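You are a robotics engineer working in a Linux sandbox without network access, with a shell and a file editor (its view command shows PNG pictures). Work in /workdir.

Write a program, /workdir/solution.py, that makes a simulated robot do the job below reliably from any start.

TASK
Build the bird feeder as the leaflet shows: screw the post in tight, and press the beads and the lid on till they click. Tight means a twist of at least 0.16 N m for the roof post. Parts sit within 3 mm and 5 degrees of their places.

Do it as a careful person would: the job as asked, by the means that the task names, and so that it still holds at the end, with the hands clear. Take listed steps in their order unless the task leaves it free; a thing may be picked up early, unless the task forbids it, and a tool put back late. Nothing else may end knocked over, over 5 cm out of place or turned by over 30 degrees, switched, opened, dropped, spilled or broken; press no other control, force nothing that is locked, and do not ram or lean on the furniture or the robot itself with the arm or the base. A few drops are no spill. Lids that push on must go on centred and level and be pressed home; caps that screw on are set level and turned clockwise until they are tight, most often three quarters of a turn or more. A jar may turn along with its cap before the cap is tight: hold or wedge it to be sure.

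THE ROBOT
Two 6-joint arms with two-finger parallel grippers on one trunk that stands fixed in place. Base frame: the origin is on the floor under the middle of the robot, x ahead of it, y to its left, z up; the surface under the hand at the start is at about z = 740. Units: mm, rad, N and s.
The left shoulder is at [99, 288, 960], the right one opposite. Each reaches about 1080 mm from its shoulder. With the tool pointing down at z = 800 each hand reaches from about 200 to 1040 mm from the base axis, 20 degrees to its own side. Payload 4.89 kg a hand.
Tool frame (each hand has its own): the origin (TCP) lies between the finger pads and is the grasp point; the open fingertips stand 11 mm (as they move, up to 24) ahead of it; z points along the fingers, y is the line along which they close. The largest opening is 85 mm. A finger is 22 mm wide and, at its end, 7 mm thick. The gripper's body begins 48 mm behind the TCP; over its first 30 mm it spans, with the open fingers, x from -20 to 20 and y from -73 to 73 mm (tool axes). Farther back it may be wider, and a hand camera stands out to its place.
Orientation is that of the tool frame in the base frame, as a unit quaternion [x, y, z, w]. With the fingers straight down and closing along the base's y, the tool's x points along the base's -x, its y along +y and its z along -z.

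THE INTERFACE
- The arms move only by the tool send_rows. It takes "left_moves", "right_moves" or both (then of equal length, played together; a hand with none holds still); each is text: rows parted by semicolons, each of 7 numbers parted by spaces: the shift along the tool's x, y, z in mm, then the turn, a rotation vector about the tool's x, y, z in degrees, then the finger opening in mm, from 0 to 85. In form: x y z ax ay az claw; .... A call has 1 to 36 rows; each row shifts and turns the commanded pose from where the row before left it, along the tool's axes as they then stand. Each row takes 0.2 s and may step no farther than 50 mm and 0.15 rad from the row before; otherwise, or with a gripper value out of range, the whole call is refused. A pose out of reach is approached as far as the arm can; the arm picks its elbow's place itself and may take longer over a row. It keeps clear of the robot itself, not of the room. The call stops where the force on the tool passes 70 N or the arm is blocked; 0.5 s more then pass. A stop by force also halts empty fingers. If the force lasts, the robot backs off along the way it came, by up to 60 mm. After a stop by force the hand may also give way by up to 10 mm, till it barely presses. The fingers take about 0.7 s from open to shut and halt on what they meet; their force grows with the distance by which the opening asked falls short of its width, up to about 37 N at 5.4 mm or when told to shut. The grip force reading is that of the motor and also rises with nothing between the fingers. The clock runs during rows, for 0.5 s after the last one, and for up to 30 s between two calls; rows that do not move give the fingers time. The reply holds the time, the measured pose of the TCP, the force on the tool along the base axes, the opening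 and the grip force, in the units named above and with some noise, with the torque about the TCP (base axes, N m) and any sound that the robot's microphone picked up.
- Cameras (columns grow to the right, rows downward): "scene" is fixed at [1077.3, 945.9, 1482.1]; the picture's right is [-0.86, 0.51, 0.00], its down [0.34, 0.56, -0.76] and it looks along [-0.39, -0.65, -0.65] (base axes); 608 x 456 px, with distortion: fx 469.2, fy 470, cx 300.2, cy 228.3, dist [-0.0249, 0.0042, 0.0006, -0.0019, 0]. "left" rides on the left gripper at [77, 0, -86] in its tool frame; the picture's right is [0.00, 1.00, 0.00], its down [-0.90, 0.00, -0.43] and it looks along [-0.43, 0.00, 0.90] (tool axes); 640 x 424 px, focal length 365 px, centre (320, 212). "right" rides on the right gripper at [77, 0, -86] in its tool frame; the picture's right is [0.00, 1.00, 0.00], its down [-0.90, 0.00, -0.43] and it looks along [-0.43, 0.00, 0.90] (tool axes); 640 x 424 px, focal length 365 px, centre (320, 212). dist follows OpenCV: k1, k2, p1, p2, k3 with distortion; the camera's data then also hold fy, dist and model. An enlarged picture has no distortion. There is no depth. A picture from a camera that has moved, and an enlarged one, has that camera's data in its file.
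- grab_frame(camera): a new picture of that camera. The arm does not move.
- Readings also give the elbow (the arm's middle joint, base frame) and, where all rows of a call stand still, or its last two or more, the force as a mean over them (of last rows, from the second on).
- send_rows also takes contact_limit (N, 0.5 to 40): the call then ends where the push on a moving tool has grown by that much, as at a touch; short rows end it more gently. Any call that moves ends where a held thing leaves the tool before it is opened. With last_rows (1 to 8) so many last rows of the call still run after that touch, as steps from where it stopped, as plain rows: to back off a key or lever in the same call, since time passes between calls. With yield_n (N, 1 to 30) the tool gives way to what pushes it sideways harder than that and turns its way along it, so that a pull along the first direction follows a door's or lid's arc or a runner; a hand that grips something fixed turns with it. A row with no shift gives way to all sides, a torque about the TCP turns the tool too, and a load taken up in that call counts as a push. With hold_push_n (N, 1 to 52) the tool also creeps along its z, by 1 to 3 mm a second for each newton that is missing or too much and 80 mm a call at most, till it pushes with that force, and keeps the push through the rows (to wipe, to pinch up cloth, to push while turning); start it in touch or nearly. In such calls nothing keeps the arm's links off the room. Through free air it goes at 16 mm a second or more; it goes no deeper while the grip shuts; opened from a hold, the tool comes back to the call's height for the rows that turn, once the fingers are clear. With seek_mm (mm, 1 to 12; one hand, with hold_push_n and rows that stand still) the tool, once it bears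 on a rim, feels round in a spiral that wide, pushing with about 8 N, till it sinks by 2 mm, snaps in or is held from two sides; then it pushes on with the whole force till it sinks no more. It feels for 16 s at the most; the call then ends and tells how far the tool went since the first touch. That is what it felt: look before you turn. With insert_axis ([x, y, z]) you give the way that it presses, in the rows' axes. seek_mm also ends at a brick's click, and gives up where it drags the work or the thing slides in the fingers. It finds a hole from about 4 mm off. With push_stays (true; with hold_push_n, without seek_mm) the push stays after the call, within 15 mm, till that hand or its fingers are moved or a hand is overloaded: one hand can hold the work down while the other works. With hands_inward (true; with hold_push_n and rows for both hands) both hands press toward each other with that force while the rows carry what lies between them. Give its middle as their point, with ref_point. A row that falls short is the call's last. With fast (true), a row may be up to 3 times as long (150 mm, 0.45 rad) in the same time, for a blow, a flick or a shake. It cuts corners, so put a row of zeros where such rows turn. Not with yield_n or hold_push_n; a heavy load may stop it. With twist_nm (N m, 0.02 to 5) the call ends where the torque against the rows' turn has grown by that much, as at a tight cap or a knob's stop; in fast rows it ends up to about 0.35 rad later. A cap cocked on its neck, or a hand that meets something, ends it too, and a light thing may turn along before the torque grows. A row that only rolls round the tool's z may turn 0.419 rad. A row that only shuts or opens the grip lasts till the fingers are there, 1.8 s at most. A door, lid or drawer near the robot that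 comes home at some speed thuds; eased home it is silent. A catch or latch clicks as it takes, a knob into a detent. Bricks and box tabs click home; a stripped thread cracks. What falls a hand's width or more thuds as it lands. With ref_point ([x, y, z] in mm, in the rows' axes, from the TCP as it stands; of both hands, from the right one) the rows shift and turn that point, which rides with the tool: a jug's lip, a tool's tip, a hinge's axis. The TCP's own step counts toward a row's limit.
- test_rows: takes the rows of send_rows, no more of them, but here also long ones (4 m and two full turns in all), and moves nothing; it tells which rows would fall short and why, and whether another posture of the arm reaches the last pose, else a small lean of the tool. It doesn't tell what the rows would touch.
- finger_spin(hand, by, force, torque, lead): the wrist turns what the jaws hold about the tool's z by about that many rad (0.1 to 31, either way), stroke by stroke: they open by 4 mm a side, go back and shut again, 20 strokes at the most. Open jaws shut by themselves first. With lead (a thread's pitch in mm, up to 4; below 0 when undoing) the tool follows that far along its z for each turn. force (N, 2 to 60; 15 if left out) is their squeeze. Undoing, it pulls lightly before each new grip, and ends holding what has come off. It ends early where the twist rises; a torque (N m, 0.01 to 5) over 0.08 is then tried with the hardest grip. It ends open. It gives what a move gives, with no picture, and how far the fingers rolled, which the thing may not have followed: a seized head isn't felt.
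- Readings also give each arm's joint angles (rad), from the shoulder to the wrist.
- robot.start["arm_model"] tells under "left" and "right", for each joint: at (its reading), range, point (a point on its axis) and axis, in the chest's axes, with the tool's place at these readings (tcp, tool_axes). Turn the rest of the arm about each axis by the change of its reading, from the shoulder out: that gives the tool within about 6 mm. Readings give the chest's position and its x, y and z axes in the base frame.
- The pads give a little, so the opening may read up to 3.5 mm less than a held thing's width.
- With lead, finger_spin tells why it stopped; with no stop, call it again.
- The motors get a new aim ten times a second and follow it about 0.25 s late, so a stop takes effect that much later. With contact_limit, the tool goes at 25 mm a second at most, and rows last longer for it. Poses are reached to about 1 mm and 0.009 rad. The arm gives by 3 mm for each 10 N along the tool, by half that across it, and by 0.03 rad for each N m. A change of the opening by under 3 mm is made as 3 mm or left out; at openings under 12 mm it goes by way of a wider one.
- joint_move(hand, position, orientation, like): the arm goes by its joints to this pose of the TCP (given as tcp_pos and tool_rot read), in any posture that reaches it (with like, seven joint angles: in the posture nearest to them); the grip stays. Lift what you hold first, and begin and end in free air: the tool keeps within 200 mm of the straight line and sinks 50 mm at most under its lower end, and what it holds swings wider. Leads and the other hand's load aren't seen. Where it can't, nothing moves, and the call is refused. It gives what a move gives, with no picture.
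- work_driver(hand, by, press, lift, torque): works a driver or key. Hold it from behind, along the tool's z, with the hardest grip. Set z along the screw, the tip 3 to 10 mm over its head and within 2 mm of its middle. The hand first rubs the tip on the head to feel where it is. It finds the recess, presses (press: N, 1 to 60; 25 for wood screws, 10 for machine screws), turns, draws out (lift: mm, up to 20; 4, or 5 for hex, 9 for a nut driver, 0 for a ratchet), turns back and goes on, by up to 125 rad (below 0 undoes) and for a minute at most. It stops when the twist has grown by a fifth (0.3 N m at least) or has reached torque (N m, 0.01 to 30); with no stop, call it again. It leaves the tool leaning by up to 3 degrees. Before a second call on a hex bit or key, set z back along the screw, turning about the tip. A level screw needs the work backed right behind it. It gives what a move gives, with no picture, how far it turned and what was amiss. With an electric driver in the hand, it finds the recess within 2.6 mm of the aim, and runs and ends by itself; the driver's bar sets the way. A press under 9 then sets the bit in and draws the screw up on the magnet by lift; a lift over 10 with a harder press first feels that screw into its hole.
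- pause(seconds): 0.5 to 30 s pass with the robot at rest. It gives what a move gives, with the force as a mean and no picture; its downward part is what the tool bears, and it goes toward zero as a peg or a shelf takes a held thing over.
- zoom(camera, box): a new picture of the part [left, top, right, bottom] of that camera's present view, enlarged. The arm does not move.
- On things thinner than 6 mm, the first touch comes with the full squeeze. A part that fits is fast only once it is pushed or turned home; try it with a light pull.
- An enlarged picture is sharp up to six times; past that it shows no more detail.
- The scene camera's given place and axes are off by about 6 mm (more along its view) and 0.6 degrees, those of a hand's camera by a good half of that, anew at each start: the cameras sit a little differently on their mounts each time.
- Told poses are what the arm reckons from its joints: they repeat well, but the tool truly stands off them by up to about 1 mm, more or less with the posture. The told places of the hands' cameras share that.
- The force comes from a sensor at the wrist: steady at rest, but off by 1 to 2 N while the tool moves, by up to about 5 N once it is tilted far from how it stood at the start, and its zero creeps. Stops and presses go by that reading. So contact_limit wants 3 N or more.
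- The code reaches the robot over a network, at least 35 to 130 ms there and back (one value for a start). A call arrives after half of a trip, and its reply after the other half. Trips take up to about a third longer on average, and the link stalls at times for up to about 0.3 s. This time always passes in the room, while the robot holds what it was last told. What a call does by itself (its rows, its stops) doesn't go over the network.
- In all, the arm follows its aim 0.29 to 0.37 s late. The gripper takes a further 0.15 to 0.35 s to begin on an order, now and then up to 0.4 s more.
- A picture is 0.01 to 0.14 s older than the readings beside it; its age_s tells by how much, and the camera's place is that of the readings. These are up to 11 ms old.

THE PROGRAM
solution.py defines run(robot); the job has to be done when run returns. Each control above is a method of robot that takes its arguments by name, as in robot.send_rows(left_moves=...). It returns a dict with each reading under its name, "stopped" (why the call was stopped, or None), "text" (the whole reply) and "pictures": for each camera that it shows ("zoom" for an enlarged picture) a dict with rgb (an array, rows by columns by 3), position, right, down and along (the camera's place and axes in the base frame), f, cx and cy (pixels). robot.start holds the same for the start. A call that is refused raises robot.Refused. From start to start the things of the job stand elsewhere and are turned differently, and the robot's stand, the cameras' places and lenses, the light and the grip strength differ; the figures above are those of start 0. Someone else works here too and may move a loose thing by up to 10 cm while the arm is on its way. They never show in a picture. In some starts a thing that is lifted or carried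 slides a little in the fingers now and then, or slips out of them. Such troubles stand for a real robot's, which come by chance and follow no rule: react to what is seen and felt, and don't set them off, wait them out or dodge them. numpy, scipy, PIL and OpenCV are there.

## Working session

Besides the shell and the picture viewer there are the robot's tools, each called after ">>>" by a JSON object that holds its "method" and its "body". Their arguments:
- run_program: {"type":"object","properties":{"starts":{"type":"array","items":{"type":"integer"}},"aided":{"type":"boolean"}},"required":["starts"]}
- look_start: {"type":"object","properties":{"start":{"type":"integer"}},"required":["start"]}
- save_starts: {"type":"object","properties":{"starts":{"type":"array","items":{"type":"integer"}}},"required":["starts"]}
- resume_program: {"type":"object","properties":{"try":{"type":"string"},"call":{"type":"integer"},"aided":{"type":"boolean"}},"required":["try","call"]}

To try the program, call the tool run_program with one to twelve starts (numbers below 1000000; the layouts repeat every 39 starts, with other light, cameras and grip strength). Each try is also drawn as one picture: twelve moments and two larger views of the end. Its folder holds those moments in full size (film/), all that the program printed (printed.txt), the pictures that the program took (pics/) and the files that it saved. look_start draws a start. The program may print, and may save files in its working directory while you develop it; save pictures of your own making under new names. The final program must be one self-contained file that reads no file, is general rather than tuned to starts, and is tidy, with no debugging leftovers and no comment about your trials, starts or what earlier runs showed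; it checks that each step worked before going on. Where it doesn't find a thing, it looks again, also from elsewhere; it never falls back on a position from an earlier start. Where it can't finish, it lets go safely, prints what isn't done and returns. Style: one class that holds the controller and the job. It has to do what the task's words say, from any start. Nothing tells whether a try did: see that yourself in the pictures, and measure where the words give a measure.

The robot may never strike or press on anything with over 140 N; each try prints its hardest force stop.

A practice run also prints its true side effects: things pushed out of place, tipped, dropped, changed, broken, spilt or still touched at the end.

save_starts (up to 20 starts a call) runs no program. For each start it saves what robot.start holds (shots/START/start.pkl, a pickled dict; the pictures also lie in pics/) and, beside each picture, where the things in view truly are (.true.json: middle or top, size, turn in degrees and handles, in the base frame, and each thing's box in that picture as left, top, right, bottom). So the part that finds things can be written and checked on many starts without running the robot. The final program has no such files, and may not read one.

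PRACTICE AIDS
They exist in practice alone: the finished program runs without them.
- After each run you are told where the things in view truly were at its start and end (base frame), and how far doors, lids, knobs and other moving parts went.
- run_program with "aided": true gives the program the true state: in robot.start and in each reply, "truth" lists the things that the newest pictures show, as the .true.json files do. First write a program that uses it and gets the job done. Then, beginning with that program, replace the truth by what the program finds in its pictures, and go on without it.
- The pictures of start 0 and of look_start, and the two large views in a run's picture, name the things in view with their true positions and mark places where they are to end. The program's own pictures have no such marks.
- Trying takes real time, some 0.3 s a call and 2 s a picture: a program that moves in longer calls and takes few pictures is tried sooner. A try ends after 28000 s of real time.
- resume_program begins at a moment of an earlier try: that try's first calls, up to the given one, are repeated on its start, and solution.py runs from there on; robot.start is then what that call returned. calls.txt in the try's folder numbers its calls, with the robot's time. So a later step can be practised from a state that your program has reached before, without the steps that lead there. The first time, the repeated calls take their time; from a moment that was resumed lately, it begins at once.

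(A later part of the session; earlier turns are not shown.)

```bash
cd /workdir && cat src/p2_vision.py
```

```text
# ---------------------------------------------------------------- pictures

# Hue (degrees) and saturation of each part, once the table has been balanced to grey.
COLOURS = {"post": (-20, 13, 0.4, 1), "bead": (39, 68, 0.4, 1), "board": (14, 39, 0.14, 0.7),
           "spool": (14, 42, 0.12, 0.7), "cup": (20, 48, 0.15, 0.7), "lid": (180, 215, 0.1, 0.65),
           "short rail": (210, 240, 0.25, 1), "long rail": (-60, 300, 0, 0.2),
           "thread": (160, 195, 0.35, 1)}
# The colour by which a part shows however it lies, and the other parts that have it too.
MARKS = {"cup": ("short rail", "short rail", "lid"), "spool": ("thread",),
         "short rail": ("short rail", "cup", "lid"), "long rail": ("long rail", "cup", "lid")}
# The least score (see judge) at which a thing counts as seen.
GOOD_FIT = {"board": 0.42, "post": 0.4, "cup": 0.32, "spool": 0.36, "long rail": 0.46,
            "short rail": 0.42, "bead": 0.36, "lid": 0.4}


def white_balance(rgb):
    """The colour of the pale surfaces in a picture."""
    pixels = cv2.blur(rgb, (5, 5)).reshape(-1, 3) + 1.0
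    bright = pixels.max(1)
    pale = pixels[(pixels.min(1) > 0.75 * bright) & (bright > 80) & (bright < 245)]
    return np.median(pale / pale.mean(1, keepdims=True), 0) if len(pale) > 500 else np.ones(3)


def make_view(picture, tool, opening, white, mount):
    """A picture with its camera's pose and what the searches below need of it."""
    told = np.eye(4)
    axes = np.column_stack([picture["right"], picture["down"], picture["along"]])
    told[:3] = np.column_stack([Rotation.from_matrix(axes).as_matrix(), picture["position"]])
    rgb = cv2.GaussianBlur((picture["rgb"] / white).astype(np.float32), (0, 0), 0.8)
    hue, saturation, _ = cv2.split(cv2.cvtColor(rgb / 255, cv2.COLOR_RGB2HSV))
    view = SimpleNamespace(rgb=rgb, hue=(hue + 60) % 360 - 60, saturation=saturation, slopes={},
                           told=told, told_focal=picture["f"], tool=tool, opening=int(opening),
                           centre=np.array([picture["cx"], picture["cy"]]) - 0.5)
    return remount(view, mount)


def remount(view, mount):
    """The view with its camera's shift, turn and focal length corrected."""
    camera = view.told @ frame(*mount[:6])
    return SimpleNamespace(**{**vars(view), "camera": camera, "eye": camera[:3, 3],
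                              "focal": view.told_focal * (1 + mount[6])})


def imagined_view(tool, opening):
    """What the hand's camera would take in from this tool pose."""
    camera = tool @ CAMERA
    return SimpleNamespace(camera=camera, eye=camera[:3, 3], focal=FOCAL, centre=PICTURE / 2,
                           tool=tool, opening=int(opening))


def project(view, points):
    local = (points - view.eye) @ view.camera[:3, :3]
    return view.centre + view.focal * local[..., :2] / np.maximum(local[..., 2:], 1)


def sight(view, pixels):
    flat = (np.asarray(pixels, float) - view.centre) / view.focal
    return np.concatenate([flat, np.ones_like(flat[..., :1])], -1) @ view.camera[:3, :3].T


def on_level(view, pixels, height):
    """Where the pixels lie if they show something this high over the table."""
    rays = sight(view, pixels)
    return view.eye + rays * (TABLE + height - view.eye[2]) / np.minimum(rays[..., 2:], -0.05)


def pixel_size(view, point):
    return max((point - view.eye) @ view.camera[:3, 2], 20) / view.focal


def sample(image, pixels):
    grid = pixels.astype(np.float32)
    return cv2.remap(image, grid[..., 0], grid[..., 1], cv2.INTER_LINEAR,
                     borderMode=cv2.BORDER_REPLICATE)


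def visible(view, points, others):
    """Which points are in the picture and behind neither the fingers nor the other things."""
    pixels = project(view, points)
    seen = ((pixels > 4) & (pixels < PICTURE - 5)).all(1)
    solids = [(view.tool, hulls("gripper", view.opening)[:5])]
    for pose, planes in solids + [(other.pose, hulls(other.kind)) for other in others]:
        if seen.any():
            back = inverse(pose)
            seen[seen] = ~shaded(apply(back, points[seen]), apply(back, view.eye), planes, 1.5)
    return seen


def behind(thing, point, eye):
    """Whether a point lies in a thing or, as seen from eye, behind it."""
    back = inverse(thing.pose)
    solids = hulls(thing.kind)[:1 if thing.kind == "board" else None]
    return shaded(apply(back, point[None]), apply(back, eye), solids, 3)[0]


def among(thing, things):
    return any(thing is other for other in things)


def coloured(view, kind):
    first, last, least, most = COLOURS[kind]
    return ((view.hue >= first) & (view.hue <= last) & (view.saturation >= least)
            & (view.saturation <= most) & (view.rgb.max(2) > 30))


# ---------------------------------------------------------------- outlines and how they fit

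def ring(x, y, z, radius, count):
    angles = np.arange(count) * 2 * np.pi / count
    out = np.column_stack([np.cos(angles), np.sin(angles), 0 * angles])
    return np.hstack([[x, y, z] + radius * out, np.cross([0, 0, 1], out)])


def edge(start, end, count):
    start, end = np.array(start, float), np.array(end, float)
    points = start + np.outer((np.arange(count) + 0.5) / count, end - start)
    return np.hstack([points, np.tile(unit(end - start), (count, 1))])


def turned_outline(profile, rings, eye):
    """The rings and the silhouette of a turned shape as seen from eye."""
    profile = np.array(profile, float)
    steps = np.diff(profile, axis=0)
    normals = unit(steps[:, ::-1] * [1, -1])
    spacing = np.sqrt(profile.max()) / 3
    lines = []
    for i, (radius, z) in enumerate(profile[1:-1], 1):
        circle = ring(0, 0, z, radius, int(np.clip(2 * np.pi * radius / spacing, 12, 90)))
        towards = (eye - circle[:, :3])
        local = np.column_stack([(towards[:, :2] * circle[:, :2]).sum(1) / radius, towards[:, 2]])
        below, above = local @ normals[i - 1] > 0, local @ normals[i] > 0
        lines.append(circle[below | above if i in rings else below ^ above])
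    reach, bearing = np.hypot(*eye[:2]) + 1e-6, np.arctan2(eye[1], eye[0])
    for start, step, normal in zip(profile, steps, normals):
        level = normal[0] * start[0] - normal[1] * (eye[2] - start[1])
        if abs(level) < abs(normal[0]) * reach:
            for angle in bearing + np.array([1, -1]) * np.arccos(level / (normal[0] * reach)):
                ends = [(r * np.cos(angle), r * np.sin(angle), z) for r, z in (start, start + step)]
                lines.append(edge(*ends, int(np.hypot(*step) / spacing) + 1))
    lines = np.vstack(lines)
    rays = lines[:, None, :3] + unit(eye - lines[:, None, :3]) * np.geomspace(1, 150, 40)[:, None]
    body = np.interp(rays[..., 2], profile[:, 1], profile[:, 0], 0, 0)
    return lines[~(np.hypot(rays[..., 0], rays[..., 1]) < body - 0.15).any(1)]


def outline(kind, eye):
    """Points and directions, a row each, along the edges that a thing shows from eye."""
    if kind in PROFILES:
        return turned_outline(*PROFILES[kind], eye)
    if kind == "leaflet":
        sheet = pieces(kind)[0][[0, 1, 4, 3]]
        return np.vstack([edge(sheet[i], sheet[(i + 1) % 4], 40) for i in range(4)])
    length, width, height = BOXES[kind]
    half, middle = np.array(BOXES[kind]) / 2, np.array([0, 0, height / 2])
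    facing = np.sign(eye - middle) * (np.abs(eye - middle) > half)
    lines = []
    for first, second in combinations(block((-1, 1), (-1, 1), (-1, 1)), 2):
        if (first != second).sum() == 1 and ((first == second) & (first == facing)).any():
            count = int(np.clip(np.abs(first - second) @ half / 1.5, 0, 28))
            lines.append(edge(middle + first * half, middle + second * half, count))
    if kind != "board":
        lines += [ring(x * RAIL_HOLES[kind], 0, height * (facing[2] > 0), 4, 20)
                  for x in (1, -1) if facing[2]]
        return np.vstack(lines)
    lines += [ring(*pocket, height, 18, 24) for pocket in POCKETS]
    for dowel in DOWELS:
        side = unit(np.cross([0, 0, 1], eye - [*dowel, 0])) * 3
        lines += [edge([*dowel, low] + s, [*dowel, high] + s, 6) for s in (side, -side)
                  for low, high in ((height + 3, DOWEL_TOP - 10), (DOWEL_TOP - 8, DOWEL_TOP - 2))]
        lines.append(ring(*dowel, DOWEL_TOP, 1.8, 12))
    return np.vstack(lines)


def lines_in(view, kind, pose, others):
    """The part of a thing's outline that the view shows, and how large a share that is.
    The board's outline includes what is fitted to it."""
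    lines = outline(kind, apply(inverse(pose), view.eye))
    riders = [other for other in others if kind == "board" and other.seat is not None]
    others = [other for other in others if not among(other, riders)]
    riders = [SimpleNamespace(kind=rider.kind, seat=rider.seat, pose=pose @ rider.seat)
              for rider in riders]
    seen = visible(view, apply(pose, lines[:, :3]), others + riders)
    for rider in riders:
        more = outline(rider.kind, apply(inverse(rider.pose), view.eye))
        more = more[::len(more) // 40 + 1]
        rest = others + [other for other in riders if other is not rider]
        seen = np.r_[seen, visible(view, apply(rider.pose, more[:, :3]), rest)]
        more = np.hstack([apply(rider.seat, more[:, :3]), more[:, 3:] @ rider.seat[:3, :3].T])
        lines = np.vstack([lines, more])
    return lines[seen], seen.mean()


def trace(view, lines, poses):
    """The pixels of the lines and their normals in the picture, for one pose or many."""
    turns, shifts = np.swapaxes(poses[..., :3, :3], -1, -2), poses[..., None, :3, 3]
    pixels = project(view, lines[:, :3] @ turns + shifts)
    along = unit(project(view, (lines[:, :3] + 0.1 * lines[:, 3:]) @ turns + shifts) - pixels)
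    return pixels, along[..., ::-1] * [1, -1]


def support(view, lines, poses, blur=1.0):
    """For each pose, how well (0 to 1) the picture's edges run along the lines."""
    if blur not in view.slopes:
        smooth = cv2.GaussianBlur(np.log(view.rgb + 15), (0, 0), 0.7 * blur)
        gx, gy = (cv2.Sobel(smooth, -1, *order, scale=blur / 8) for order in ((1, 0), (0, 1)))
        view.slopes[blur] = np.dstack([(g * h).sum(2) for g, h in ((gx, gx), (gx, gy), (gy, gy))])
    pixels, normals = trace(view, lines, poses)
    xx, xy, yy = np.moveaxis(sample(view.slopes[blur], pixels), -1, 0)
    nx, ny = np.moveaxis(normals, -1, 0)
    across = np.maximum(xx * nx * nx + 2 * xy * nx * ny + yy * ny * ny, 0)
    along = np.sqrt(np.maximum(xx + yy - across, 0))
    strength = np.maximum(np.sqrt(across) - 2 * along, 0)
    return (strength / (strength + along + 0.02)).mean(-1)


def nearest_edges(view, lines, pose, reach):
    """The strongest edge across each line, within reach pixels."""
    pixels, normals = trace(view, lines, pose)
    steps = np.arange(-reach - 1, reach + 1.1, 0.5)
    probes = pixels[:, None] + steps[:, None] * normals[:, None]
    sideways = normals[:, None, ::-1] * [1, -1]
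    profile = sum(sample(view.rgb, probes + k * sideways) for k in (-1, 0, 1)) / 3
    slope, steps = np.linalg.norm(profile[:, 2:] - profile[:, :-2], axis=2), steps[1:-1]
    best = (slope * (1 - 0.5 * (steps / reach) ** 2))[:, 1:-1].argmax(1) + 1
    before, peak, after = (slope[np.arange(len(best)), best + k] for k in (-1, 0, 1))
    offset = steps[best] + 0.25 * (before - after) / np.minimum(before - 2 * peak + after, -1e-6)
    good = (peak >= before) & (peak >= after) & (peak > 4)
    return lines[good, :3], (pixels + offset[:, None] * normals)[good], normals[good]


def shifted(pose, pivot, change):
    """The pose after a shift and a turn that are given in the pivot's frame."""
    return pivot @ frame(*change) @ inverse(pivot) @ pose


def sweep(views, kind, pose, pivot, spread, others, branches=1):
    """The best pose on ever finer grids that start out as wide as spread. Of the first grid,
    so many of the best poses are followed up."""
    shown = [(view, lines_in(view, kind, pose, others)[0]) for view in views]
    shown = [(view, lines[::len(lines) // 150 + 1]) for view, lines in shown if len(lines) >= 12]
    if not shown:
        return pose
    ends = np.array([shifted(pose, pivot, change) for change in np.diag(spread)])
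    shifts = np.hstack([trace(*pair, ends)[0] - trace(*pair, pose)[0] for pair in shown])
    width, step = np.percentile(np.linalg.norm(shifts, axis=2), 80, axis=1), 1.0
    while np.prod(2 * np.round(width / step) + 1) > 800 * branches:
        step *= 1.2
    counts = np.round(width / step).astype(int)
    cells = np.array(list(product(*(range(-n, n + 1) for n in counts))))
    grid = cells / np.maximum(counts, 1)
    changes = np.tile(np.eye(4), (len(grid), 1, 1))
    changes[:, :3, 3] = (grid * spread)[:, :3]
    changes[:, :3, :3] = Rotation.from_rotvec((grid * spread)[:, 3:]).as_matrix()
    poses = pivot @ changes @ inverse(pivot) @ pose
    scores = sum(support(*pair, poses, float(np.round(step))) for pair in shown)
    scores *= 1 - 0.04 * (grid**2).sum(1)
    if step < 1.5:
        return poses[scores.argmax()]
    found, finer = [], spread * np.minimum(1.5 * step / (width + 1e-9), 1)
    for _ in range(branches):
        best = scores.argmax()
        scores[np.abs(cells - cells[best]).max(1) < 3] = 0
        found.append(sweep(views, kind, poses[best], pivot, finer, others))
    if branches == 1:
        return found[0]
    return max(found, key=lambda place: judge(views[0], kind, place, others)[1])


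def refine(views, kind, pose, pivot, doubt, others, reaches=(3, 2), mount=None):
    """Fits a thing's outline to the views. doubt gives the freedom of each of the pose's six
    numbers and, with mount, that of the camera's seven too. Returns both."""
    doubt = np.array(doubt, float)
    free = np.flatnonzero(doubt)

    def unpack(values):
        change = np.zeros(len(doubt))
        change[free] = values * doubt[free]
        moved = views if mount is None else [remount(view, mount + change[6:]) for view in views]
        return shifted(pose, pivot, change[:6]), moved, change[6:]

    def misses(values):
        place, moved, _ = unpack(values)
        return np.concatenate([((project(view, apply(place, points)) - pixels) * normals).sum(1)
                               for view, (points, pixels, normals) in zip(moved, edges)])

    values = np.zeros(len(free))
    for reach in reaches:
        place, moved, _ = unpack(values)
        shown = [lines_in(view, kind, place, others)[0] for view in moved]
        edges = [nearest_edges(view, lines, place, reach) if len(lines) else
                 (np.zeros((0, 3)), np.zeros((0, 2)), np.zeros((0, 2)))
                 for view, lines in zip(moved, shown)]
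        for _ in range(5):
            miss = misses(values)
            slopes = np.column_stack([misses(values + nudge) - miss
                                      for nudge in 1e-4 * np.eye(len(free))]) / 1e-4
            weighted = slopes.T * 0.3 / (1 + (4 * miss / reach) ** 2)
            values = values - np.linalg.solve(weighted @ slopes + np.eye(len(free)),
< truncated lines 301-334 >
... 0, 0, 0, turn]), pivot,
                      np.array([slack, slack, 0, 0, 0, swivel]), others)
        pivot = frame(*middle_of(kind, place))
        found.append(refine([view], kind, place, pivot, [4, 4, 0, 0, 0, swivel], others)[0])
    return max(found, key=lambda place: judge(view, kind, place, others)[1])


def locate_held(view, kind, pose, grip):
    """The pose of a held part that may have slid between the fingers or swung round the grip.
    One picture tells little of depth, so that changes only where the part is seen to have slid."""
    along = apply(inverse(grip), view.eye)
    pivot = grip @ frame(ry=np.arctan2(along[0], along[2]))
    swing = 0.05 * (kind != "bead")
    tilt, reaches = (0.03, (10, 6, 3, 2)) if kind == "post" else (0.005, (5, 3, 2))
    doubt = np.array([2, 0.5, 2, tilt, swing, tilt])
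    starts = [sweep([view], kind, pose, pivot, np.array([slide, 1.5, deep, 0, turn, 0]), [], tries)
              for slide, deep, turn, tries in ((1.5, 0, 0, 1), (9, 0, 0, 2), (9, 9, 4 * swing, 3))]
    fits = [refine([view], kind, start, pivot, doubt * [1, 1, deep, 1, 1, 1], [], reaches)[0]
            for start, deep in zip(starts[:1] + starts, (0, 1, 1, 1))]
    slid = abs(apply(inverse(pivot) @ fits[0] @ inverse(pose), grip[:3, 3])[0]) > 0.9
    scores = np.array([judge(view, kind, fit, [])[1] for fit in fits])
    best = np.argmax(scores + [-0.1 if slid else 0.2, 0.06, 0.03, 0])
    return fits[best] if scores[best] > GOOD_FIT[kind] else None


# ---------------------------------------------------------------- finding things

def patches(view, kind, height, least):
    """The patches of a part's colour, as (middle, heading, length, width, border) at a height."""
    mask = cv2.morphologyEx(coloured(view, kind).astype(np.uint8), cv2.MORPH_OPEN,
                            np.ones((7, 7) if kind == "board" else (3, 3)))
    for contour in cv2.findContours(mask, cv2.RETR_LIST, cv2.CHAIN_APPROX_NONE)[0]:
        border = on_level(view, contour[:, 0], height)[:, :2].astype(np.float32)
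        if cv2.contourArea(border) > least and cv2.contourArea(contour, True) < 0:
            middle, size, angle = cv2.minAreaRect(border)
            heading = (angle + 90 * (size[1] > size[0])) * DEG
            yield np.array(middle), heading, max(size), min(size), border


def peaks(image, size, least):
    rows, cols = np.nonzero((image > least) & (image >= cv2.dilate(image, np.ones((size, size)))))
    order = np.argsort(-image[rows, cols])[:80]
    return np.column_stack([cols, rows])[order]


def guesses(view):
    """Rough (kind, poses, slack) of what in a view looks like a part on the table."""
    def flat(middle, heading=0.0):
        return frame(middle[0], middle[1], TABLE, rz=heading)

    for middle, heading, length, width, _ in patches(view, "board", 18, 14000):
        if length < 290 and width < 220:
            yield "board", [flat(middle, heading + turn) for turn in (0, np.pi / 2)], 35
    for middle, _, length, _, _ in patches(view, "lid", 10, 5000):
        if length < 210:
            yield "lid", [flat(middle)], 45
    for middle, heading, length, _, border in patches(view, "post", 14, 600):
        if length < 400:
            foot = border[np.linalg.norm(border - view.eye[:2], axis=1).argmin()]
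            standing = flat(foot + 16 * unit(middle - foot))
            yield "post", [standing, resting("post", middle, RESTS["post"][0], heading)], 15
    for middle, heading, length, width, _ in patches(view, "short rail", 10, 1200):
        if length < 165 and width < 40:
            along = np.array([np.cos(heading), np.sin(heading)]) * (142 - length) / 2
            yield "short rail", [flat(middle + k * along, heading) for k in (1, -1)], 7
    for middle, _, length, width, _ in patches(view, "bead", 11, 130):
        if length < 48 and width < 32:
            yield "bead", [flat(middle)], 5
    scale = pixel_size(view, on_level(view, view.centre, 20))
    grey = np.log(view.rgb.max(2) + 15)
    size = int(8 / scale) * 2 + 1
    dark = cv2.morphologyEx(grey, cv2.MORPH_BLACKHAT, np.ones((size, size)))
    seeds = cv2.GaussianBlur(np.minimum(dark, 0.4) * coloured(view, "cup"), (0, 0), 11 / scale)
    for pixel in peaks(seeds, 2 * size + 1, 0.07)[:8]:
        yield "cup", [flat(on_level(view, pixel, 44))], 10
    spots = peaks(cv2.GaussianBlur(dark, (0, 0), 2 / scale), size, 0.25)
    holes = []
    for pixel in spots:
        for kind, height in (("spool", 28), ("long rail", 12)):
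            place = on_level(view, pixel, height)
            around = project(view, ring(*place, 7.5, 12)[:, :3])[None]
            if ((sample(grey, around) > grey[pixel[1], pixel[0]] + 0.2).mean() > 0.9
                    and sample(coloured(view, kind).astype(np.float32), around).mean() > 0.55):
                if kind == "spool":
                    yield kind, [flat(place)], 4
                else:
                    holes.append(place)
    for a, b in combinations(holes, 2):
        if abs(np.linalg.norm(b - a) - 2 * RAIL_HOLES["long rail"]) < 8:
            yield "long rail", [flat((a + b) / 2, np.arctan2(*(b - a)[1::-1]))], 3


def silhouette(view, solids, margin):
    """The pixels of the convex solids, each given by its corners, and so many more round them."""
    mask = np.zeros(PICTURE[::-1], np.uint8)
    for corners in solids:
        hull = cv2.convexHull(np.clip(project(view, corners), -5000, 5000).astype(np.int32))
        cv2.fillConvexPoly(mask, hull, 1)
    return cv2.dilate(mask, np.ones((2 * int(margin) + 1,) * 2)) > 0


def strays(view, kind, others):
    """The pixels that have a part's colour and belong to none of the other things."""
    colour, *alike = MARKS.get(kind, (kind,))
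    scale = pixel_size(view, on_level(view, view.centre, 20))
    mask = coloured(view, colour)
    if kind == "long rail":
        grey = view.rgb.mean(2)
        weights, field = (mask * grey**4).astype(np.float32), (int(100 / scale),) * 2
        mask &= grey * cv2.blur(weights, field) > 1.06 * cv2.blur(weights * grey, field)
    solids = [apply(view.tool, piece) for piece in pieces("gripper", view.opening)[:5]]
    solids += [apply(other.pose, piece) for other in others for piece in pieces(other.kind)
               if other.kind in (kind, "leaflet", *alike)]
    return mask & ~silhouette(view, solids, 3 / scale + 1)


def clues(view, kind, others):
    """Points that may belong to a part of this kind, however it lies."""
    mask = strays(view, kind, others).astype(np.uint8)
    thin = int(5 / pixel_size(view, on_level(view, view.centre, 20))) * (kind != "cup")
    mask = cv2.morphologyEx(mask, cv2.MORPH_OPEN, np.ones((thin + 1, thin + 1)))
    mask = cv2.morphologyEx(mask, cv2.MORPH_CLOSE, np.ones((7, 7)))
    _, _, stats, centres = cv2.connectedComponentsWithStats(mask)
    points = on_level(view, centres[1:], 20)
    least = 30 if kind == "cup" else 5 * size_of(kind) / (1 + (size_of(kind) < 30))
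    return [point for point, area in zip(points, stats[1:, cv2.CC_STAT_AREA])
            if area * pixel_size(view, point) ** 2 > least]


def rough_poses(views, kind, point, levels, others):
    """The poses in which a part may lie near point on one of the levels."""
    size, rays = size_of(kind), []
    for view in views:
        near = [clue for clue in clues(view, kind, others)
                if np.linalg.norm(np.cross(clue - point, unit(clue - view.eye))) < 25 + size / 3]
        nearest = min(near or [point], key=lambda clue: np.linalg.norm(clue - point))
        rays.append((view, project(view, nearest)))
    for level, tilt in product(levels, (0, *RESTS[kind])):
        reversible = tilt % 90 == 0 and kind != "post"
        count = 1 if tilt % 180 == 0 and kind in PROFILES else 9 if reversible else 18
        for heading in np.arange(count) * 20 * DEG:
            height = middle_of(kind, resting(kind, point, tilt, heading, level))[2] - TABLE
            spot = np.mean([on_level(*ray, height) for ray in rays], axis=0)
            pose = resting(kind, spot, tilt, heading, level)
            slack = min(size / 2, 30)
            yield sweep(views, kind, pose, frame(*middle_of(kind, pose)),
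                        np.array([slack, slack, 0, 0, 0, 0.17 * (count > 1)]), others)


def identify(views, kind, poses, others):
    """(score, pose) of the best fit to the views that one of the rough poses leads to."""
    def rate(pose):
        shares, scores = np.array([judge(view, kind, pose, others, 0) for view in views]).T
        return shares @ scores / max(shares.sum(), 0.4 * len(views))

    fits = []
    for pose in sorted(poses, key=rate)[-10:]:
        free = 0.1 * (abs(pose[2, 2]) < 0.999)
        turning = kind in BOXES or free > 0
        lengthwise = pose[:3, 0 if kind in BOXES else 2]
        for slide in ((size_of(kind) / 4, 0), (6, 6)):
            pivot = frame(*middle_of(kind, pose), rz=np.arctan2(lengthwise[1], lengthwise[0]))
            pose = sweep(views, kind, pose, pivot, np.array([*slide, 0, 0, 0, 0]), others)
            doubt = [3, 3, 25 * free, free * (kind in BOXES), free, 0.1 * turning]
            pose = refine(views, kind, pose, pivot, doubt, others, (10, 6, 3, 2))[0]
            fits.append((rate(pose) - 0.2 * free, raised(pose, max(-lowest(kind, pose), 0))))
    return max(fits, key=lambda fit: fit[0])


def landmarks(view):
    """The rays to a view's SIFT features, and their descriptors."""
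    grey = cv2.equalizeHist(np.clip(view.rgb.mean(2), 0, 255).astype(np.uint8))
    points, descriptors = cv2.SIFT_create(1500, contrastThreshold=0.02).detectAndCompute(grey, None)
    return unit(sight(view, np.array([point.pt for point in points]).reshape(-1, 2))), descriptors


def triangulate(first, second):
    """The points in space that two views both show."""
    (rays, marks), (other_rays, other_marks) = first.landmarks, second.landmarks
    base = second.eye - first.eye
    if min(len(rays), len(other_rays)) < 2 or np.linalg.norm(base) < 50:
        return np.zeros((0, 3))
    pairs = [(best.queryIdx, best.trainIdx)
             for best, next_best in cv2.BFMatcher().knnMatch(marks, other_marks, 2)
             if best.distance < 0.8 * next_best.distance]
    i, j = np.array(pairs, int).reshape(-1, 2).T
    normals = np.cross(rays[i], other_rays[j])
    sines = np.linalg.norm(normals, axis=1) + 1e-9
    lengths = (np.cross(base, other_rays[j]) * normals).sum(1) / sines**2
    good = (sines > 0.12) & (np.abs(normals @ base) / sines < 6) & (lengths > 150)
    return (first.eye + lengths[:, None] * rays[i])[good]


def fit_leaflet(cloud, views):
    """The leaflet's pose from points in space, and the share of its width that they cover."""
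    height = cloud[:, 2] - TABLE
    cloud = cloud[(height > 30) & (height < LEAFLET_HEIGHT)]
    setback = (cloud[:, 2] - TABLE) * LEAFLET_SLOPE
    best = np.zeros(len(cloud), bool), 0.0, 0.0
    for heading in np.arange(0, 360) * DEG if len(cloud) else ():
        depth = cloud[:, :2] @ [np.cos(heading), np.sin(heading)] - setback
        ordered = np.sort(depth)
        start = ordered[(np.searchsorted(ordered, ordered + 10) - np.arange(len(depth))).argmax()]
        on_sheet = (depth >= start) & (depth < start + 10)
        if on_sheet.sum() > best[0].sum():
            best = on_sheet, heading, start + 5
    on_sheet, heading, depth = best
    if on_sheet.sum() < 25 or np.std(cloud[on_sheet, 2]) < 20:
        return None, 0.0
    left, right = np.percentile(cloud[on_sheet, :2] @ [-np.sin(heading), np.cos(heading)], [2, 98])
    pose = frame(rz=heading) @ frame(depth, (left + right) / 2, TABLE)
    slack = max(LEAFLET_WIDTH - (right - left), 30) / 2
    poses = np.array([pose @ frame(y=y) for y in np.arange(-slack, slack, 2)])
    shown = [(view, lines_in(view, "leaflet", pose, [])[0]) for view in views]
    scores = sum((support(view, lines, poses, 3.0) * len(lines) for view, lines in shown
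                  if len(lines)), np.zeros(len(poses)))
    return poses[scores.argmax()], (right - left) / LEAFLET_WIDTH


# ---------------------------------------------------------------- grasps

def grasps(kind, leans):
    """(cost, tool pose in the part's frame) of the ways to hold a part, the handiest first."""
    width, height, floor = HOLDS[kind]
    offsets = {"long rail": (0, 25, -25, 42, -42, 55, -55), "short rail": (0, 18, -18, 32, -32),
               "post": (0,)}
    found = []
    for lean, offset in product(np.array(leans) * DEG, offsets.get(kind, (0, 5, -5))):
        depth = (height - floor - 11 * abs(np.sin(lean))) / np.cos(lean)
        hold = pointing((offset, 0, height), 0, lean) @ frame(z=max(depth, -2) - fingertip(width))
        found.append((2 * lean**2 + abs(lean) + abs(offset) / (80 if kind in BOXES else 3), hold))
    return sorted(found, key=lambda grasp: grasp[0])


def side_grasps(kind, slants):
    """The same for a turned part that is to lie on its side before or after. The tool slants
    this far from the part's axis, either way round."""
    width, length = HOLDS[kind][0], height_of(kind)
    height = {"post": HOLDS["post"][1], "cup": 30}.get(kind, length / 2)
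    found = []
    for slant, side in product(np.array(slants) * DEG, (1, -1)):
        sine, cosine, spare = np.sin(slant), abs(np.cos(slant)), 1 + 1.5 * abs(np.cos(2 * slant))
        standing = height if slant < np.pi / 2 else length - height
        depth = min((min(width / 2, 22) - spare - 11 * cosine) / sine,
                    (standing - spare - 11 * sine) / max(cosine, 0.01) if cosine > 0.55 else 20)
        if depth > 2:
            hold = pointing((0, 0, height), 0, side * slant) @ frame(z=depth - fingertip(width))
            found.append((abs(slant - slants[0] * DEG) + 0.5 * (side < 0), hold))
    return sorted(found, key=lambda grasp: grasp[0])


def pinches(kind, tilt):
    """The same for a toppled part that lies at this tilt and is only to be moved: from above,
    and askew, leaning or off its middle where there is little room."""
    width, length, found = HOLDS[kind][0], height_of(kind), []
    middle = frame(z=length / 2, ry=-tilt * DEG)
    turns = range(0, 360, 90 if length < width + 5 else 180)
    skews = [skew for skew in (0, 15, -15, 30, -30) if abs(skew) * length < 700]
    for turn, skew, lean, offset in product(turns, skews, (0, 20, -20), (0, 4, -4, 7, -7)):
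        if lean * offset >= 0:
            depth = min(width / 2 - 3, 14) * (1 - abs(offset) / 24 - abs(lean) / 50)
            hold = (middle @ pointing((0, 0, 0), (turn + skew) * DEG, lean * DEG)
                    @ frame(x=offset, z=depth - fingertip(width)))
            found.append((3 + abs(skew) / 10 + abs(lean) / 20 + abs(offset) / 4, hold))
    return sorted(found, key=lambda grasp: grasp[0])


def like_poses(kind, pose):
    """The poses that look the same as this one and leave the fingers' line level."""
    count = 24 if kind in PROFILES and not on_side(pose) else 2
    return [pose @ frame(rz=2 * np.pi * k / count) for k in range(count)]
```

```bash
cd /workdir && cat src/p3_job.py
```

```text
# ---------------------------------------------------------------- the job

def first_answer(attempts):
    """Makes the attempts in turn till one gives something other than None."""
    answers = (attempt() for attempt in attempts)
    return next((answer for answer in answers if answer is not None), None)


class BirdFeeder:
    """The controller of both arms, its picture of the table, and the job itself."""

    def __init__(self, robot):
        self.robot = robot
        self.now = dict(robot.start)
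        self.white = {hand: white_balance(robot.start["pictures"][hand]["rgb"]) for hand in MIRROR}
        self.mount = {hand: np.zeros(7) for hand in MIRROR}
        self.opening = {hand: 85 for hand in MIRROR}
        self.calibrated, self.parked = set(), set()
        self.hand = self.main = "left"
        self.things = []
        self.board = self.leaflet = self.held = None
        self.cloud, self.wide_views = np.zeros((0, 3)), []
        self.worktop, self.last_missed = np.zeros((0, 2)), None
        self.overview, self.mirages, self.dropped = None, [], False
        self.bumps = []
        self.heard = ""

    # ------------------------------------------------------------ moving

    def reading(self, name):
        return np.array(self.now[f"{self.hand}_{name}"])

    @property
    def tool(self):
        turn = Rotation.from_quat(self.reading("tool_rot")).as_rotvec()
        return frame(*self.reading("tcp_pos"), *turn)

    def send(self, poses, **options):
        """Takes the tool through the poses. False if something stopped it."""
        rows = []
        for before, after in zip([self.tool] + poses, poses):
            step = inverse(before) @ after
            numbers = *step[:3, 3], *turn_of(step) / DEG, self.opening[self.hand]
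            rows.append(" ".join(f"{number:.3f}" for number in numbers))
        for first in range(0, len(rows), 36):
            moves = {f"{self.hand}_moves": ";".join(rows[first:first + 36])}
            self.now.update(self.robot.send_rows(**moves, **options))
            self.heard += " ".join(line for line in self.now["text"].splitlines()
                                   if line.startswith("heard"))
            if self.now["stopped"]:
                if "left the tool" in self.now["stopped"]:
                    self.lose_held()
                return False
        return True

    def move(self, goal, step=40.0, **options):
        return self.send(straight(self.tool, goal, step) + [goal], **options)

    def fingers(self, opening):
        self.opening[self.hand] = opening
        self.send([self.tool])

    def settle(self, goal):
        """Ends within a fraction of a mm of goal. As the joints stick, it comes from above."""
        for _ in range(4):
            above = raised(goal, 6)
            self.send(straight(self.tool, above, 20) + straight(above, goal, 3) + [goal])
            error = inverse(goal) @ self.tool
            if distance(goal, self.tool) < 0.4 and np.linalg.norm(turn_of(error)) < 0.5 * DEG:
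                return

    def lower(self, by, step=1.0, force=4.0):
        """Goes straight down by so many mm at most. True if it has touched something."""
        return not self.move(raised(self.tool, -by), step, contact_limit=force)

    def rise(self, by):
        """Goes straight up, as far as the arm reaches."""
        while by > 0 and joints_for(self.hand, raised(self.tool, by)) is None:
            by -= 5
        self.move(raised(self.tool, max(by, 3)), 25)

    def others(self, *left_out):
        return [thing for thing in self.things if not among(thing, left_out)]

    def obstacles(self, *left_out):
        return [column for thing in self.others(*left_out) for column in thing.columns]

    def room(self, hand, tool, opening, ignored=None, within=15.0):
        """The gaps round the gripper and the arm at this tool pose, or None if out of reach."""
        joints = joints_for(hand, tool)
        if joints is None:
            return None
        obstacles = self.obstacles(ignored, self.held) + rest_of_robot(hand)
        points = skin("gripper", int(opening))
        gripper, arm = apply(tool, points), arm_at(hand, joints)[1]
        body = gripper[points[:, 2] < -30]
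        found = [*gaps(gripper, obstacles, within), *gaps(arm, obstacles, within + 60) - 60,
                 min(body[:, 2].min() - TABLE - 5, arm[:, 2].min() - TABLE - 70, within)]
        if self.board is not None:      # a dowel is thin enough to pass between the points
            dowels = apply(inverse(tool) @ self.board.pose, DOWEL_AXES)
            found.append(gaps(dowels, gripper_as_obstacles(int(opening)), within + 3).min() - 3)
        return np.array(found)

    def elbow_room(self, tool):
        """The least gap round the arm and what it holds."""
        found = self.room(self.hand, tool, self.reading("opening"), within=25.0)
        if found is None:
            return -np.inf
        if self.held is None:
            return min(found.min(), tool[2, 3] - TABLE - 25)
        load = apply(tool @ self.held.in_hand, skin(self.held.kind))
        obstacles = self.obstacles(self.held) + rest_of_robot(self.hand)
        return min(*found, *gaps(load, obstacles, 25.0), load[:, 2].min() - TABLE)

    def route(self, start, goal):
        """A clear way to goal: up, across by the joints, and down. None if there is none."""
        spare = np.clip(min(self.elbow_room(start), self.elbow_room(goal)) - 2, -5, 10)
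        top = max(start[2, 3], goal[2, 3])
        for lift, inward in product((0, 20, 50, 90, 150, 220, 300), (0, 120)):
            ends = [within_reach(self.hand, raised(pose, top + lift - pose[2, 3]), inward)
                    for pose in (start, goal)]
            if ends[0] is None or ends[1] is None:
                continue
            across = by_joints(self.hand, *ends) + ends[1:]
            up, down = straight(start, ends[0], 40), straight(ends[1], goal, 40)
            way = up + up[-1:] + across + down + [goal]
            poses = halved(way)
            away = (min(distance(pose, start), distance(pose, goal)) for pose in poses)
            if all(self.elbow_room(pose) >= min(spare + far / 3, 18)
                   for pose, far in zip(poses, away) if far > 1):
                return way
        return None

    def outside(self, points):
        """How far the points lie outside the stretch of table on which the parts were found."""
        planes = faces(self.worktop)
        return (points[..., :2] @ planes[:, :2].T + planes[:, 2]).max(-1)

    def effort(self, poses):
        """How far a load goes by these poses. It counts for more where that is high up, over the
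        board, or towards the table's edge."""
        places = np.array([middle_of(self.held.kind, pose @ self.held.in_hand) for pose in poses])
        edge = np.array(BOXES["board"][:2]) / 2 + size_of(self.held.kind) / 4 + 15
        over = (np.abs(apply(inverse(self.board.pose), places)[:, :2]) < edge).all(1)
        beyond = np.clip(self.outside(places) / 10 + 1, 0, 6)
        weights = 3 * over + beyond + (places[:, 2] - TABLE) / 50
        return np.linalg.norm(np.diff(places, axis=0), axis=1) @ weights[1:]

    def carrying_route(self, goal):
        """A way for a load that keeps it low and beside the board for as long as can be."""
        start, board = self.tool, self.board.pose
        ways = [self.route(start, goal)]
        if ways[0] is None or joints_for(self.hand, start) is None or distance(start, goal) < 100:
            return ways[0]
        x, y = np.array(BOXES["board"][:2]) / 2 + min(size_of(self.held.kind), 150) / 2 + 30
        seat = np.clip(apply(inverse(board), goal[:3, 3]), -85, 85)
        spots = apply(board, np.vstack([block((-x, x), (-y, seat[1], y), [0]),
                                        block(seat[:1], (-y, y), [0])]))
        direct, rounds = [start] + by_joints(self.hand, start, goal), []
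        for turns in [*permutations(spots, 1), *permutations(spots, 2)]:
            corners = np.array([start[:3, 3], *turns, goal[:3, 3]])[:, :2]
            lengths = np.cumsum(np.linalg.norm(np.diff(corners, axis=0), axis=1))
            stops = [direct[int(share * (len(direct) - 1))].copy()
                     for share in lengths[:-1] / lengths[-1]]
            for stop, turn in zip(stops, turns):
                stop[:3, 3] = *turn[:2], min(start[2, 3], goal[2, 3])
            rounds.append(list(zip([start] + stops, stops + [goal])))
        rounds.sort(key=lambda legs: self.effort(sum((between(*leg, 6) for leg in legs), [])))
        for legs in rounds[:10]:
            if all(self.elbow_room(stop) >= 18 for stop, _ in legs[1:]):
                parts = [self.route(*leg) for leg in legs]
                ways += [sum(parts, [])] if all(parts) else []
        return min(ways, key=self.effort)

    def travel(self, goal):
        """Goes to goal by a clear way; with a load, at half the pace."""
        way = self.route(self.tool, goal) if self.held is None else self.carrying_route(goal)
        if way is None:
            return False
        self.parked.discard(self.hand)
        return self.send(way if self.held is None else halved([self.tool] + way)[1:] + [goal])

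    def park(self):
        if self.hand not in self.parked:
            if not self.travel(pointing(PARKING * MIRROR[self.hand])):
                raise RuntimeError(f"the {self.hand} arm has no way back")
            self.parked.add(self.hand)

    def use(self, hand):
        """Goes on with this hand, the other one drawn back."""
        for self.hand in sorted(MIRROR, key=lambda name: name == hand):
            if self.hand != hand:
                self.park()

    # ------------------------------------------------------------ seeing

    def look(self):
        return self.view_of(self.robot.grab_frame(camera=self.hand)["pictures"][self.hand])

    def look_closely(self, kind, point):
        """An enlarged view of a part at this point, if it is small enough for that."""
        whole = imagined_view(self.tool, 0)
        share = (70 + 2.2 * size_of(kind)) / pixel_size(whole, point) / PICTURE[0]
        if share > 0.95:
            return self.look()
        half = PICTURE * max(share, 0.25) / 2
        middle = np.clip(project(whole, point), half, PICTURE - half)
        box = [int(value) for value in (*(middle - half), *(middle + half))]
        return self.view_of(self.robot.zoom(camera=self.hand, box=box)["pictures"]["zoom"])

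    def view_of(self, picture):
        return make_view(picture, self.tool, self.reading("opening"), self.white[self.hand],
                         self.mount[self.hand])

    def put(self, thing, pose):
        """Notes where a thing is. What is fitted to the board goes along with the board."""
        thing.pose, thing.columns = pose, columns(thing.kind, pose)
        if thing is self.board:
            for part in self.things:
                if part.seat is not None:
                    self.put(part, pose @ part.seat)

    def add(self, kind, pose, blur, view):
        thing = SimpleNamespace(kind=kind, blur=blur, seen_from=view.eye, seat=None, in_hand=None,
                                as_taken=None, failures=0, moved=False, doubted=self.dropped)
        self.put(thing, pose)
        self.things.append(thing)
        return thing

    def forget(self, thing):
        self.things = self.others(thing)
        self.last_missed, self.overview = thing.pose[:2, 3], None

    def lose_held(self):
        if self.held is not None:
            self.put(self.held, self.tool @ self.held.in_hand)
            self.forget(self.held)
            self.held, self.dropped, self.mirages = None, True, []
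            for part in self.loose():
                part.doubted |= np.linalg.norm(part.pose[:2, 3] - self.last_missed) < 120

    def loose(self, kind=None):
        return [thing for thing in self.others(self.held) if thing.kind in STEPS
                and thing.seat is None and kind in (None, thing.kind)]

    def fitted(self, kind):
        return [thing for thing in self.things if thing.kind == kind and thing.seat is not None]

    def missing(self):
        """The kinds of which not all are accounted for."""
        return [kind for kind, count in [("board", 1)] + [(k, len(STEPS[k])) for k in STEPS]
                if sum(thing.kind == kind for thing in self.things) < count]

    def blur(self, view, pose):
        """About how far off a place that is read from this view may be."""
        return pixel_size(view, pose[:3, 3]) * (1 if self.hand in self.calibrated else 2)

    def follow(self, thing, view):
        """Looks for a known thing in a view: True if seen, False if gone, None if unclear."""
        others = self.others(thing)
        share = lines_in(view, thing.kind, thing.pose, others)[1]
        if share < (0.08 if thing is self.board else 0.4):
            return None
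        blur = self.blur(view, thing.pose)
        for slack in (2 + 3 * max(blur, thing.blur), 20):
            pose = locate(view, thing.kind, thing.pose, slack, others)
            if judge(view, thing.kind, pose, others)[1] > GOOD_FIT[thing.kind] * (slack + 80) / 100:
                if blur < 1.5 * thing.blur + 0.6 or distance(pose, thing.pose) > 4 * blur:
                    thing.blur = blur
                    self.put(thing, pose)
                return True
        return False if share > 0.7 and blur < 1.5 * thing.blur + 0.5 else None

    def mirage(self, point):
        """Whether close looks have twice found nothing here."""
        return sum(np.linalg.norm(point - other) < 25 for other in self.mirages) > 1

    def covered(self, view, kind, pose):
        """Whether a known thing stands where this one would be, or in front of it."""
        others = self.others(self.board if kind == "board" else None)
        if any(behind(thing, middle_of(kind, pose), view.eye) for thing in others):
            return True
        return kind != "board" and gaps(apply(pose, skin(kind)), self.obstacles(), 1).min() < -8

    def observe(self, view):
        """Brings the picture of the table up to date. Returns the things that the view shows."""
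        if self.held is not None:
            self.put(self.held, self.tool @ self.held.in_hand)
        seen = []
        for thing in [self.board] * (self.board is not None) + self.loose():
            found = self.follow(thing, view)
            if found and not any(behind(other, middle_of(thing.kind, thing.pose), view.eye)
                                 for other in seen if other.kind == thing.kind):
                seen.append(thing)
            elif found is not None and thing is not self.board:
                self.forget(thing)
        wanted = {*self.missing(), *(thing.kind for thing in self.loose())}
        if not among(self.board, seen):
            wanted.add("board")
        for kind, poses, slack in guesses(view):
            if kind not in wanted or self.covered(view, kind, poses[0]):
                continue
            others = self.others(self.board if kind == "board" else None)
            poses = [locate(view, kind, pose, slack, others) for pose in poses]
            marks = [judge(view, kind, pose, others, 1.0) for pose in poses]
            best = int(np.argmax([score * min(share, 0.6) for share, score in marks]))
            pose, (share, score) = poses[best], marks[best]
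            surplus = kind != "board" and kind not in self.missing()
            if (share < 0.5 + 0.2 * surplus or score < GOOD_FIT[kind] + 0.05 * surplus
                    or self.covered(view, kind, pose) or self.mirage(middle_of(kind, pose))):
                continue
            if kind != "board" or self.board is None:
                seen.append(self.add(kind, pose, self.blur(view, pose), view))
            else:
                reverse = pose[:3, 0] @ self.board.pose[:3, 0] < 0
                self.put(self.board, pose @ frame(rz=np.pi * reverse))
                seen.append(self.board)
            if kind == "board":
                self.board = seen[-1]
                wanted.remove(kind)
        return seen

    def viewpoint(self, hand, target, away, turn=0.0, leans=(0, 10, 20, 30, 40), floor=0.0):
        """A clear tool pose from which the camera sees target from so many mm away."""
        bearing = np.arctan2(*(target - ARM_BASE * MIRROR[hand])[1::-1])
        for lean, share in product(leans, (1, 0.75, 0.5, 0.25, 0)):
            tool = pointing(target, bearing + turn * share, lean * DEG)
            tool = tool @ frame(*(away * np.array([0.35, 0, -0.937]) - CAMERA[:3, 3]))
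            found = self.room(hand, tool, 85, within=30.0)
            if found is not None and found.min() >= 25 and tool[2, 3] >= floor:
                return tool
        return None

    def overlook(self, target, turn=0.0, away=480):
        """Takes in the table round target from high up, with whichever hand can."""
        floor = TABLE + (LEAFLET_HEIGHT + 50 if self.leaflet is None else 150)
        for hand, extra in product(sorted(MIRROR, key=lambda name: name != self.main), (0, 130)):
            tool = self.viewpoint(hand, target, away + extra, turn, (10, 20, 30), floor)
            if tool is not None:
                self.use(hand)
                if self.held is None:
                    self.opening[hand] = 85
                if self.travel(tool):
                    self.take_in(self.look())
                    return

    def take_in(self, view):
        """Observes a wide view, and uses it to place the leaflet while that is uncertain."""
        if self.leaflet is None or self.leaflet.blur > 0.25:
            view.landmarks = landmarks(view)
            points = [triangulate(earlier, view) for earlier in self.wide_views]
            self.cloud = np.vstack([self.cloud, *points])
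            self.wide_views.append(view)
            pose, share = fit_leaflet(self.cloud, self.wide_views)
            if pose is not None:
                self.things = self.others(self.leaflet)
                self.leaflet = self.add("leaflet", pose, 1 - share, view)
                for thing in self.loose():
                    if behind(self.leaflet, middle_of(thing.kind, thing.pose), thing.seen_from):
                        self.things = self.others(thing)
        self.observe(view)
        self.overview = view

    def levels(self, others, point=None):
        """The heights at which a part can lie on the other things, or on those near a point."""
        return {0} | {round(apply(thing.pose, pieces(thing.kind)[0])[:, 2].max() - TABLE)
                      for thing in others if thing.kind not in TALL and
                      (point is None or gaps(point[None] * [1, 1, 0] + [0, 0, TABLE],
                                             thing.columns, 30).min() < 10)}

    def best_fit(self, views, kind, point, known):
        """(score, pose) of the way of lying near point that fits the views best."""
        others = self.others(known)
        self.follow(self.board, views[0])
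        poses = [raised(seat, ENTRY[kind][1]) for seat in self.free_seats(kind)]
        poses += rough_poses(views, kind, point, self.levels(others, point), others)
        return identify(views, kind, poses + ([known.pose] if known else []), others)

    def examine(self, kind, point, known=None):
        """Looks closely, from three sides, how a part lies near point, and notes it."""
        others, views, size = self.others(known), [], size_of(kind)
        self.use(self.main)
        self.opening[self.hand] = 85
        for turn, away in product((0, 110, -110, 60, -60, 160, -160), (175, 240)):
            tool = self.viewpoint(self.hand, point, away + size / 2, turn * DEG, (15, 25, 0))
            if tool is None or len(views) == 3:
                continue
            eye = (tool @ CAMERA)[:3, 3]
            if (all(unit(view.eye - point) @ unit(eye - point) < 0.88 for view in views)
                    and not any(behind(other, point + [0, 0, 8], eye) for other in others
                                if other.kind in TALL)
                    and self.travel(tool)):
                views.append(self.look_closely(kind, point))
        if not views:
            self.overlook(point, away=330)
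            return among(known, self.things)
        score, pose = self.best_fit(views, kind, point, known)
        if score < GOOD_FIT[kind]:
            self.mirages.append(point)
            self.things = others
            return False
        known = known or self.add(kind, pose, 0.0, views[0])
        known.blur, known.doubted = 0.5, False
        self.put(known, pose)
        return True

    def find_fallen(self, kind):
        """Examines what the last wide view shows of this kind's colour that nothing explains."""
        view, self.overview = self.overview, None
        middle = self.board.pose[:2, 3] if self.last_missed is None else self.last_missed
        points = []
        for clue in [] if view is None else clues(view, kind, self.things):
            for level in sorted(self.levels(self.things), reverse=True):
                point = on_level(view, project(view, clue), level + 15)
                if (level in self.levels(self.things, point) and not self.mirage(point)
                        and np.linalg.norm(point[:2] - middle) < 450
                        and all(np.linalg.norm(point - other) > 25 for other in points)):
                    points.append(point)
        points.sort(key=lambda point: np.linalg.norm(point[:2] - middle))
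        return any(self.examine(kind, point) for point in points[:4])

    def search(self, done):
        """Looks over the table until done() holds: where a thing was last missed, then from one
        known place to the next, and all that again from nearer by."""
        for turn, away in ((0, 480), (60 * DEG, 380), (-60 * DEG, 300)):
            visited = []
            while not done():
                spots = [middle_of(thing.kind, thing.pose)[:2] for thing in self.others(self.held)
                         if thing.kind not in ("leaflet", "bead")] + list(self.worktop)
                spots = np.array(spots or [(700, y) for y in (0, 300, -300)])
                if visited:
                    apart = np.linalg.norm(spots[:, None] - visited, axis=2).min(1)
                    if apart.max() < away / 3.5:
                        break
                    visited.append(spots[apart.argmax()])
                else:
                    visited.append(spots.mean(0) if self.last_missed is None else self.last_missed)
                self.overlook(np.r_[visited[-1], TABLE], turn, away)
        return done()

    def calibrate(self, thing):
        """Finds how the camera really sits on the hand, from views of one thing."""
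        views = []
        for away, turn, lean in ((330, 0, 0), (200, -100, 0), (300, -60, 20), (190, 0, -15),
                                 (300, 60, 20), (200, 100, 0)):
            tool = self.viewpoint(self.hand, middle_of(thing.kind, thing.pose), away, turn * DEG,
                                  range(lean, 41, 10))
            if tool is not None and self.travel(tool):
                view, before = self.look(), thing.pose
                if among(thing, self.observe(view)):
                    views.append(view)
                if distance(before, thing.pose) > 15 or not among(thing, self.things):
                    return False
        if len(views) < 3:
            return False
        doubt = [5, 5, 1, 0, 0, 0.03 * (thing.kind in BOXES)] + [4] * 3 + [0.007] * 3 + [0.003]
        pose, mount = refine(views, thing.kind, thing.pose, frame(*thing.pose[:3, 3]), doubt,
                             self.others(thing), (14, 10, 6, 4, 2, 2), self.mount[self.hand])
        if np.mean([judge(remount(view, mount), thing.kind, pose, self.others(thing))[1]
                    for view in views]) < GOOD_FIT[thing.kind]:
            return False
        self.mount[self.hand] = mount
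        self.calibrated.add(self.hand)
        self.put(thing, raised(pose, thing.pose[2, 3] - pose[2, 3]))
        return True

    def get_bearings(self):
        """Finds the board, the leaflet and the parts, and chooses the hand that builds."""
        for self.hand in MIRROR:
            self.take_in(self.view_of(self.robot.start["pictures"][self.hand]))
        if not self.search(lambda: self.board is not None):
            raise RuntimeError("the board is not to be seen")
        middle = self.board.pose[:3, 3]
        self.main = min(MIRROR, key=lambda hand: np.hypot(*(middle - ARM_BASE * MIRROR[hand])[:2]))
        for turn in (-30, 30, 0, -60, 60):
            if self.leaflet is None:
                self.overlook(middle + 120 * unit(middle * [1, 1, 0]), turn * DEG)
            elif self.leaflet.blur > 0.25:
                self.overlook(apply(self.leaflet.pose, np.array([0, 2 * turn, 0])), turn * DEG)
        for _ in range(4):
            self.search(lambda: not self.missing())
            self.worktop = np.vstack([apply(thing.pose, pieces(thing.kind)[0])[:, :2]
                                      for thing in self.things if thing.kind not in TALL])
            self.use(self.main)
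            if self.calibrate(self.board):
                self.search(lambda: not self.missing())
                return
            self.overlook(self.board.pose[:3, 3])
        raise RuntimeError("the camera could not be calibrated on the board")
```

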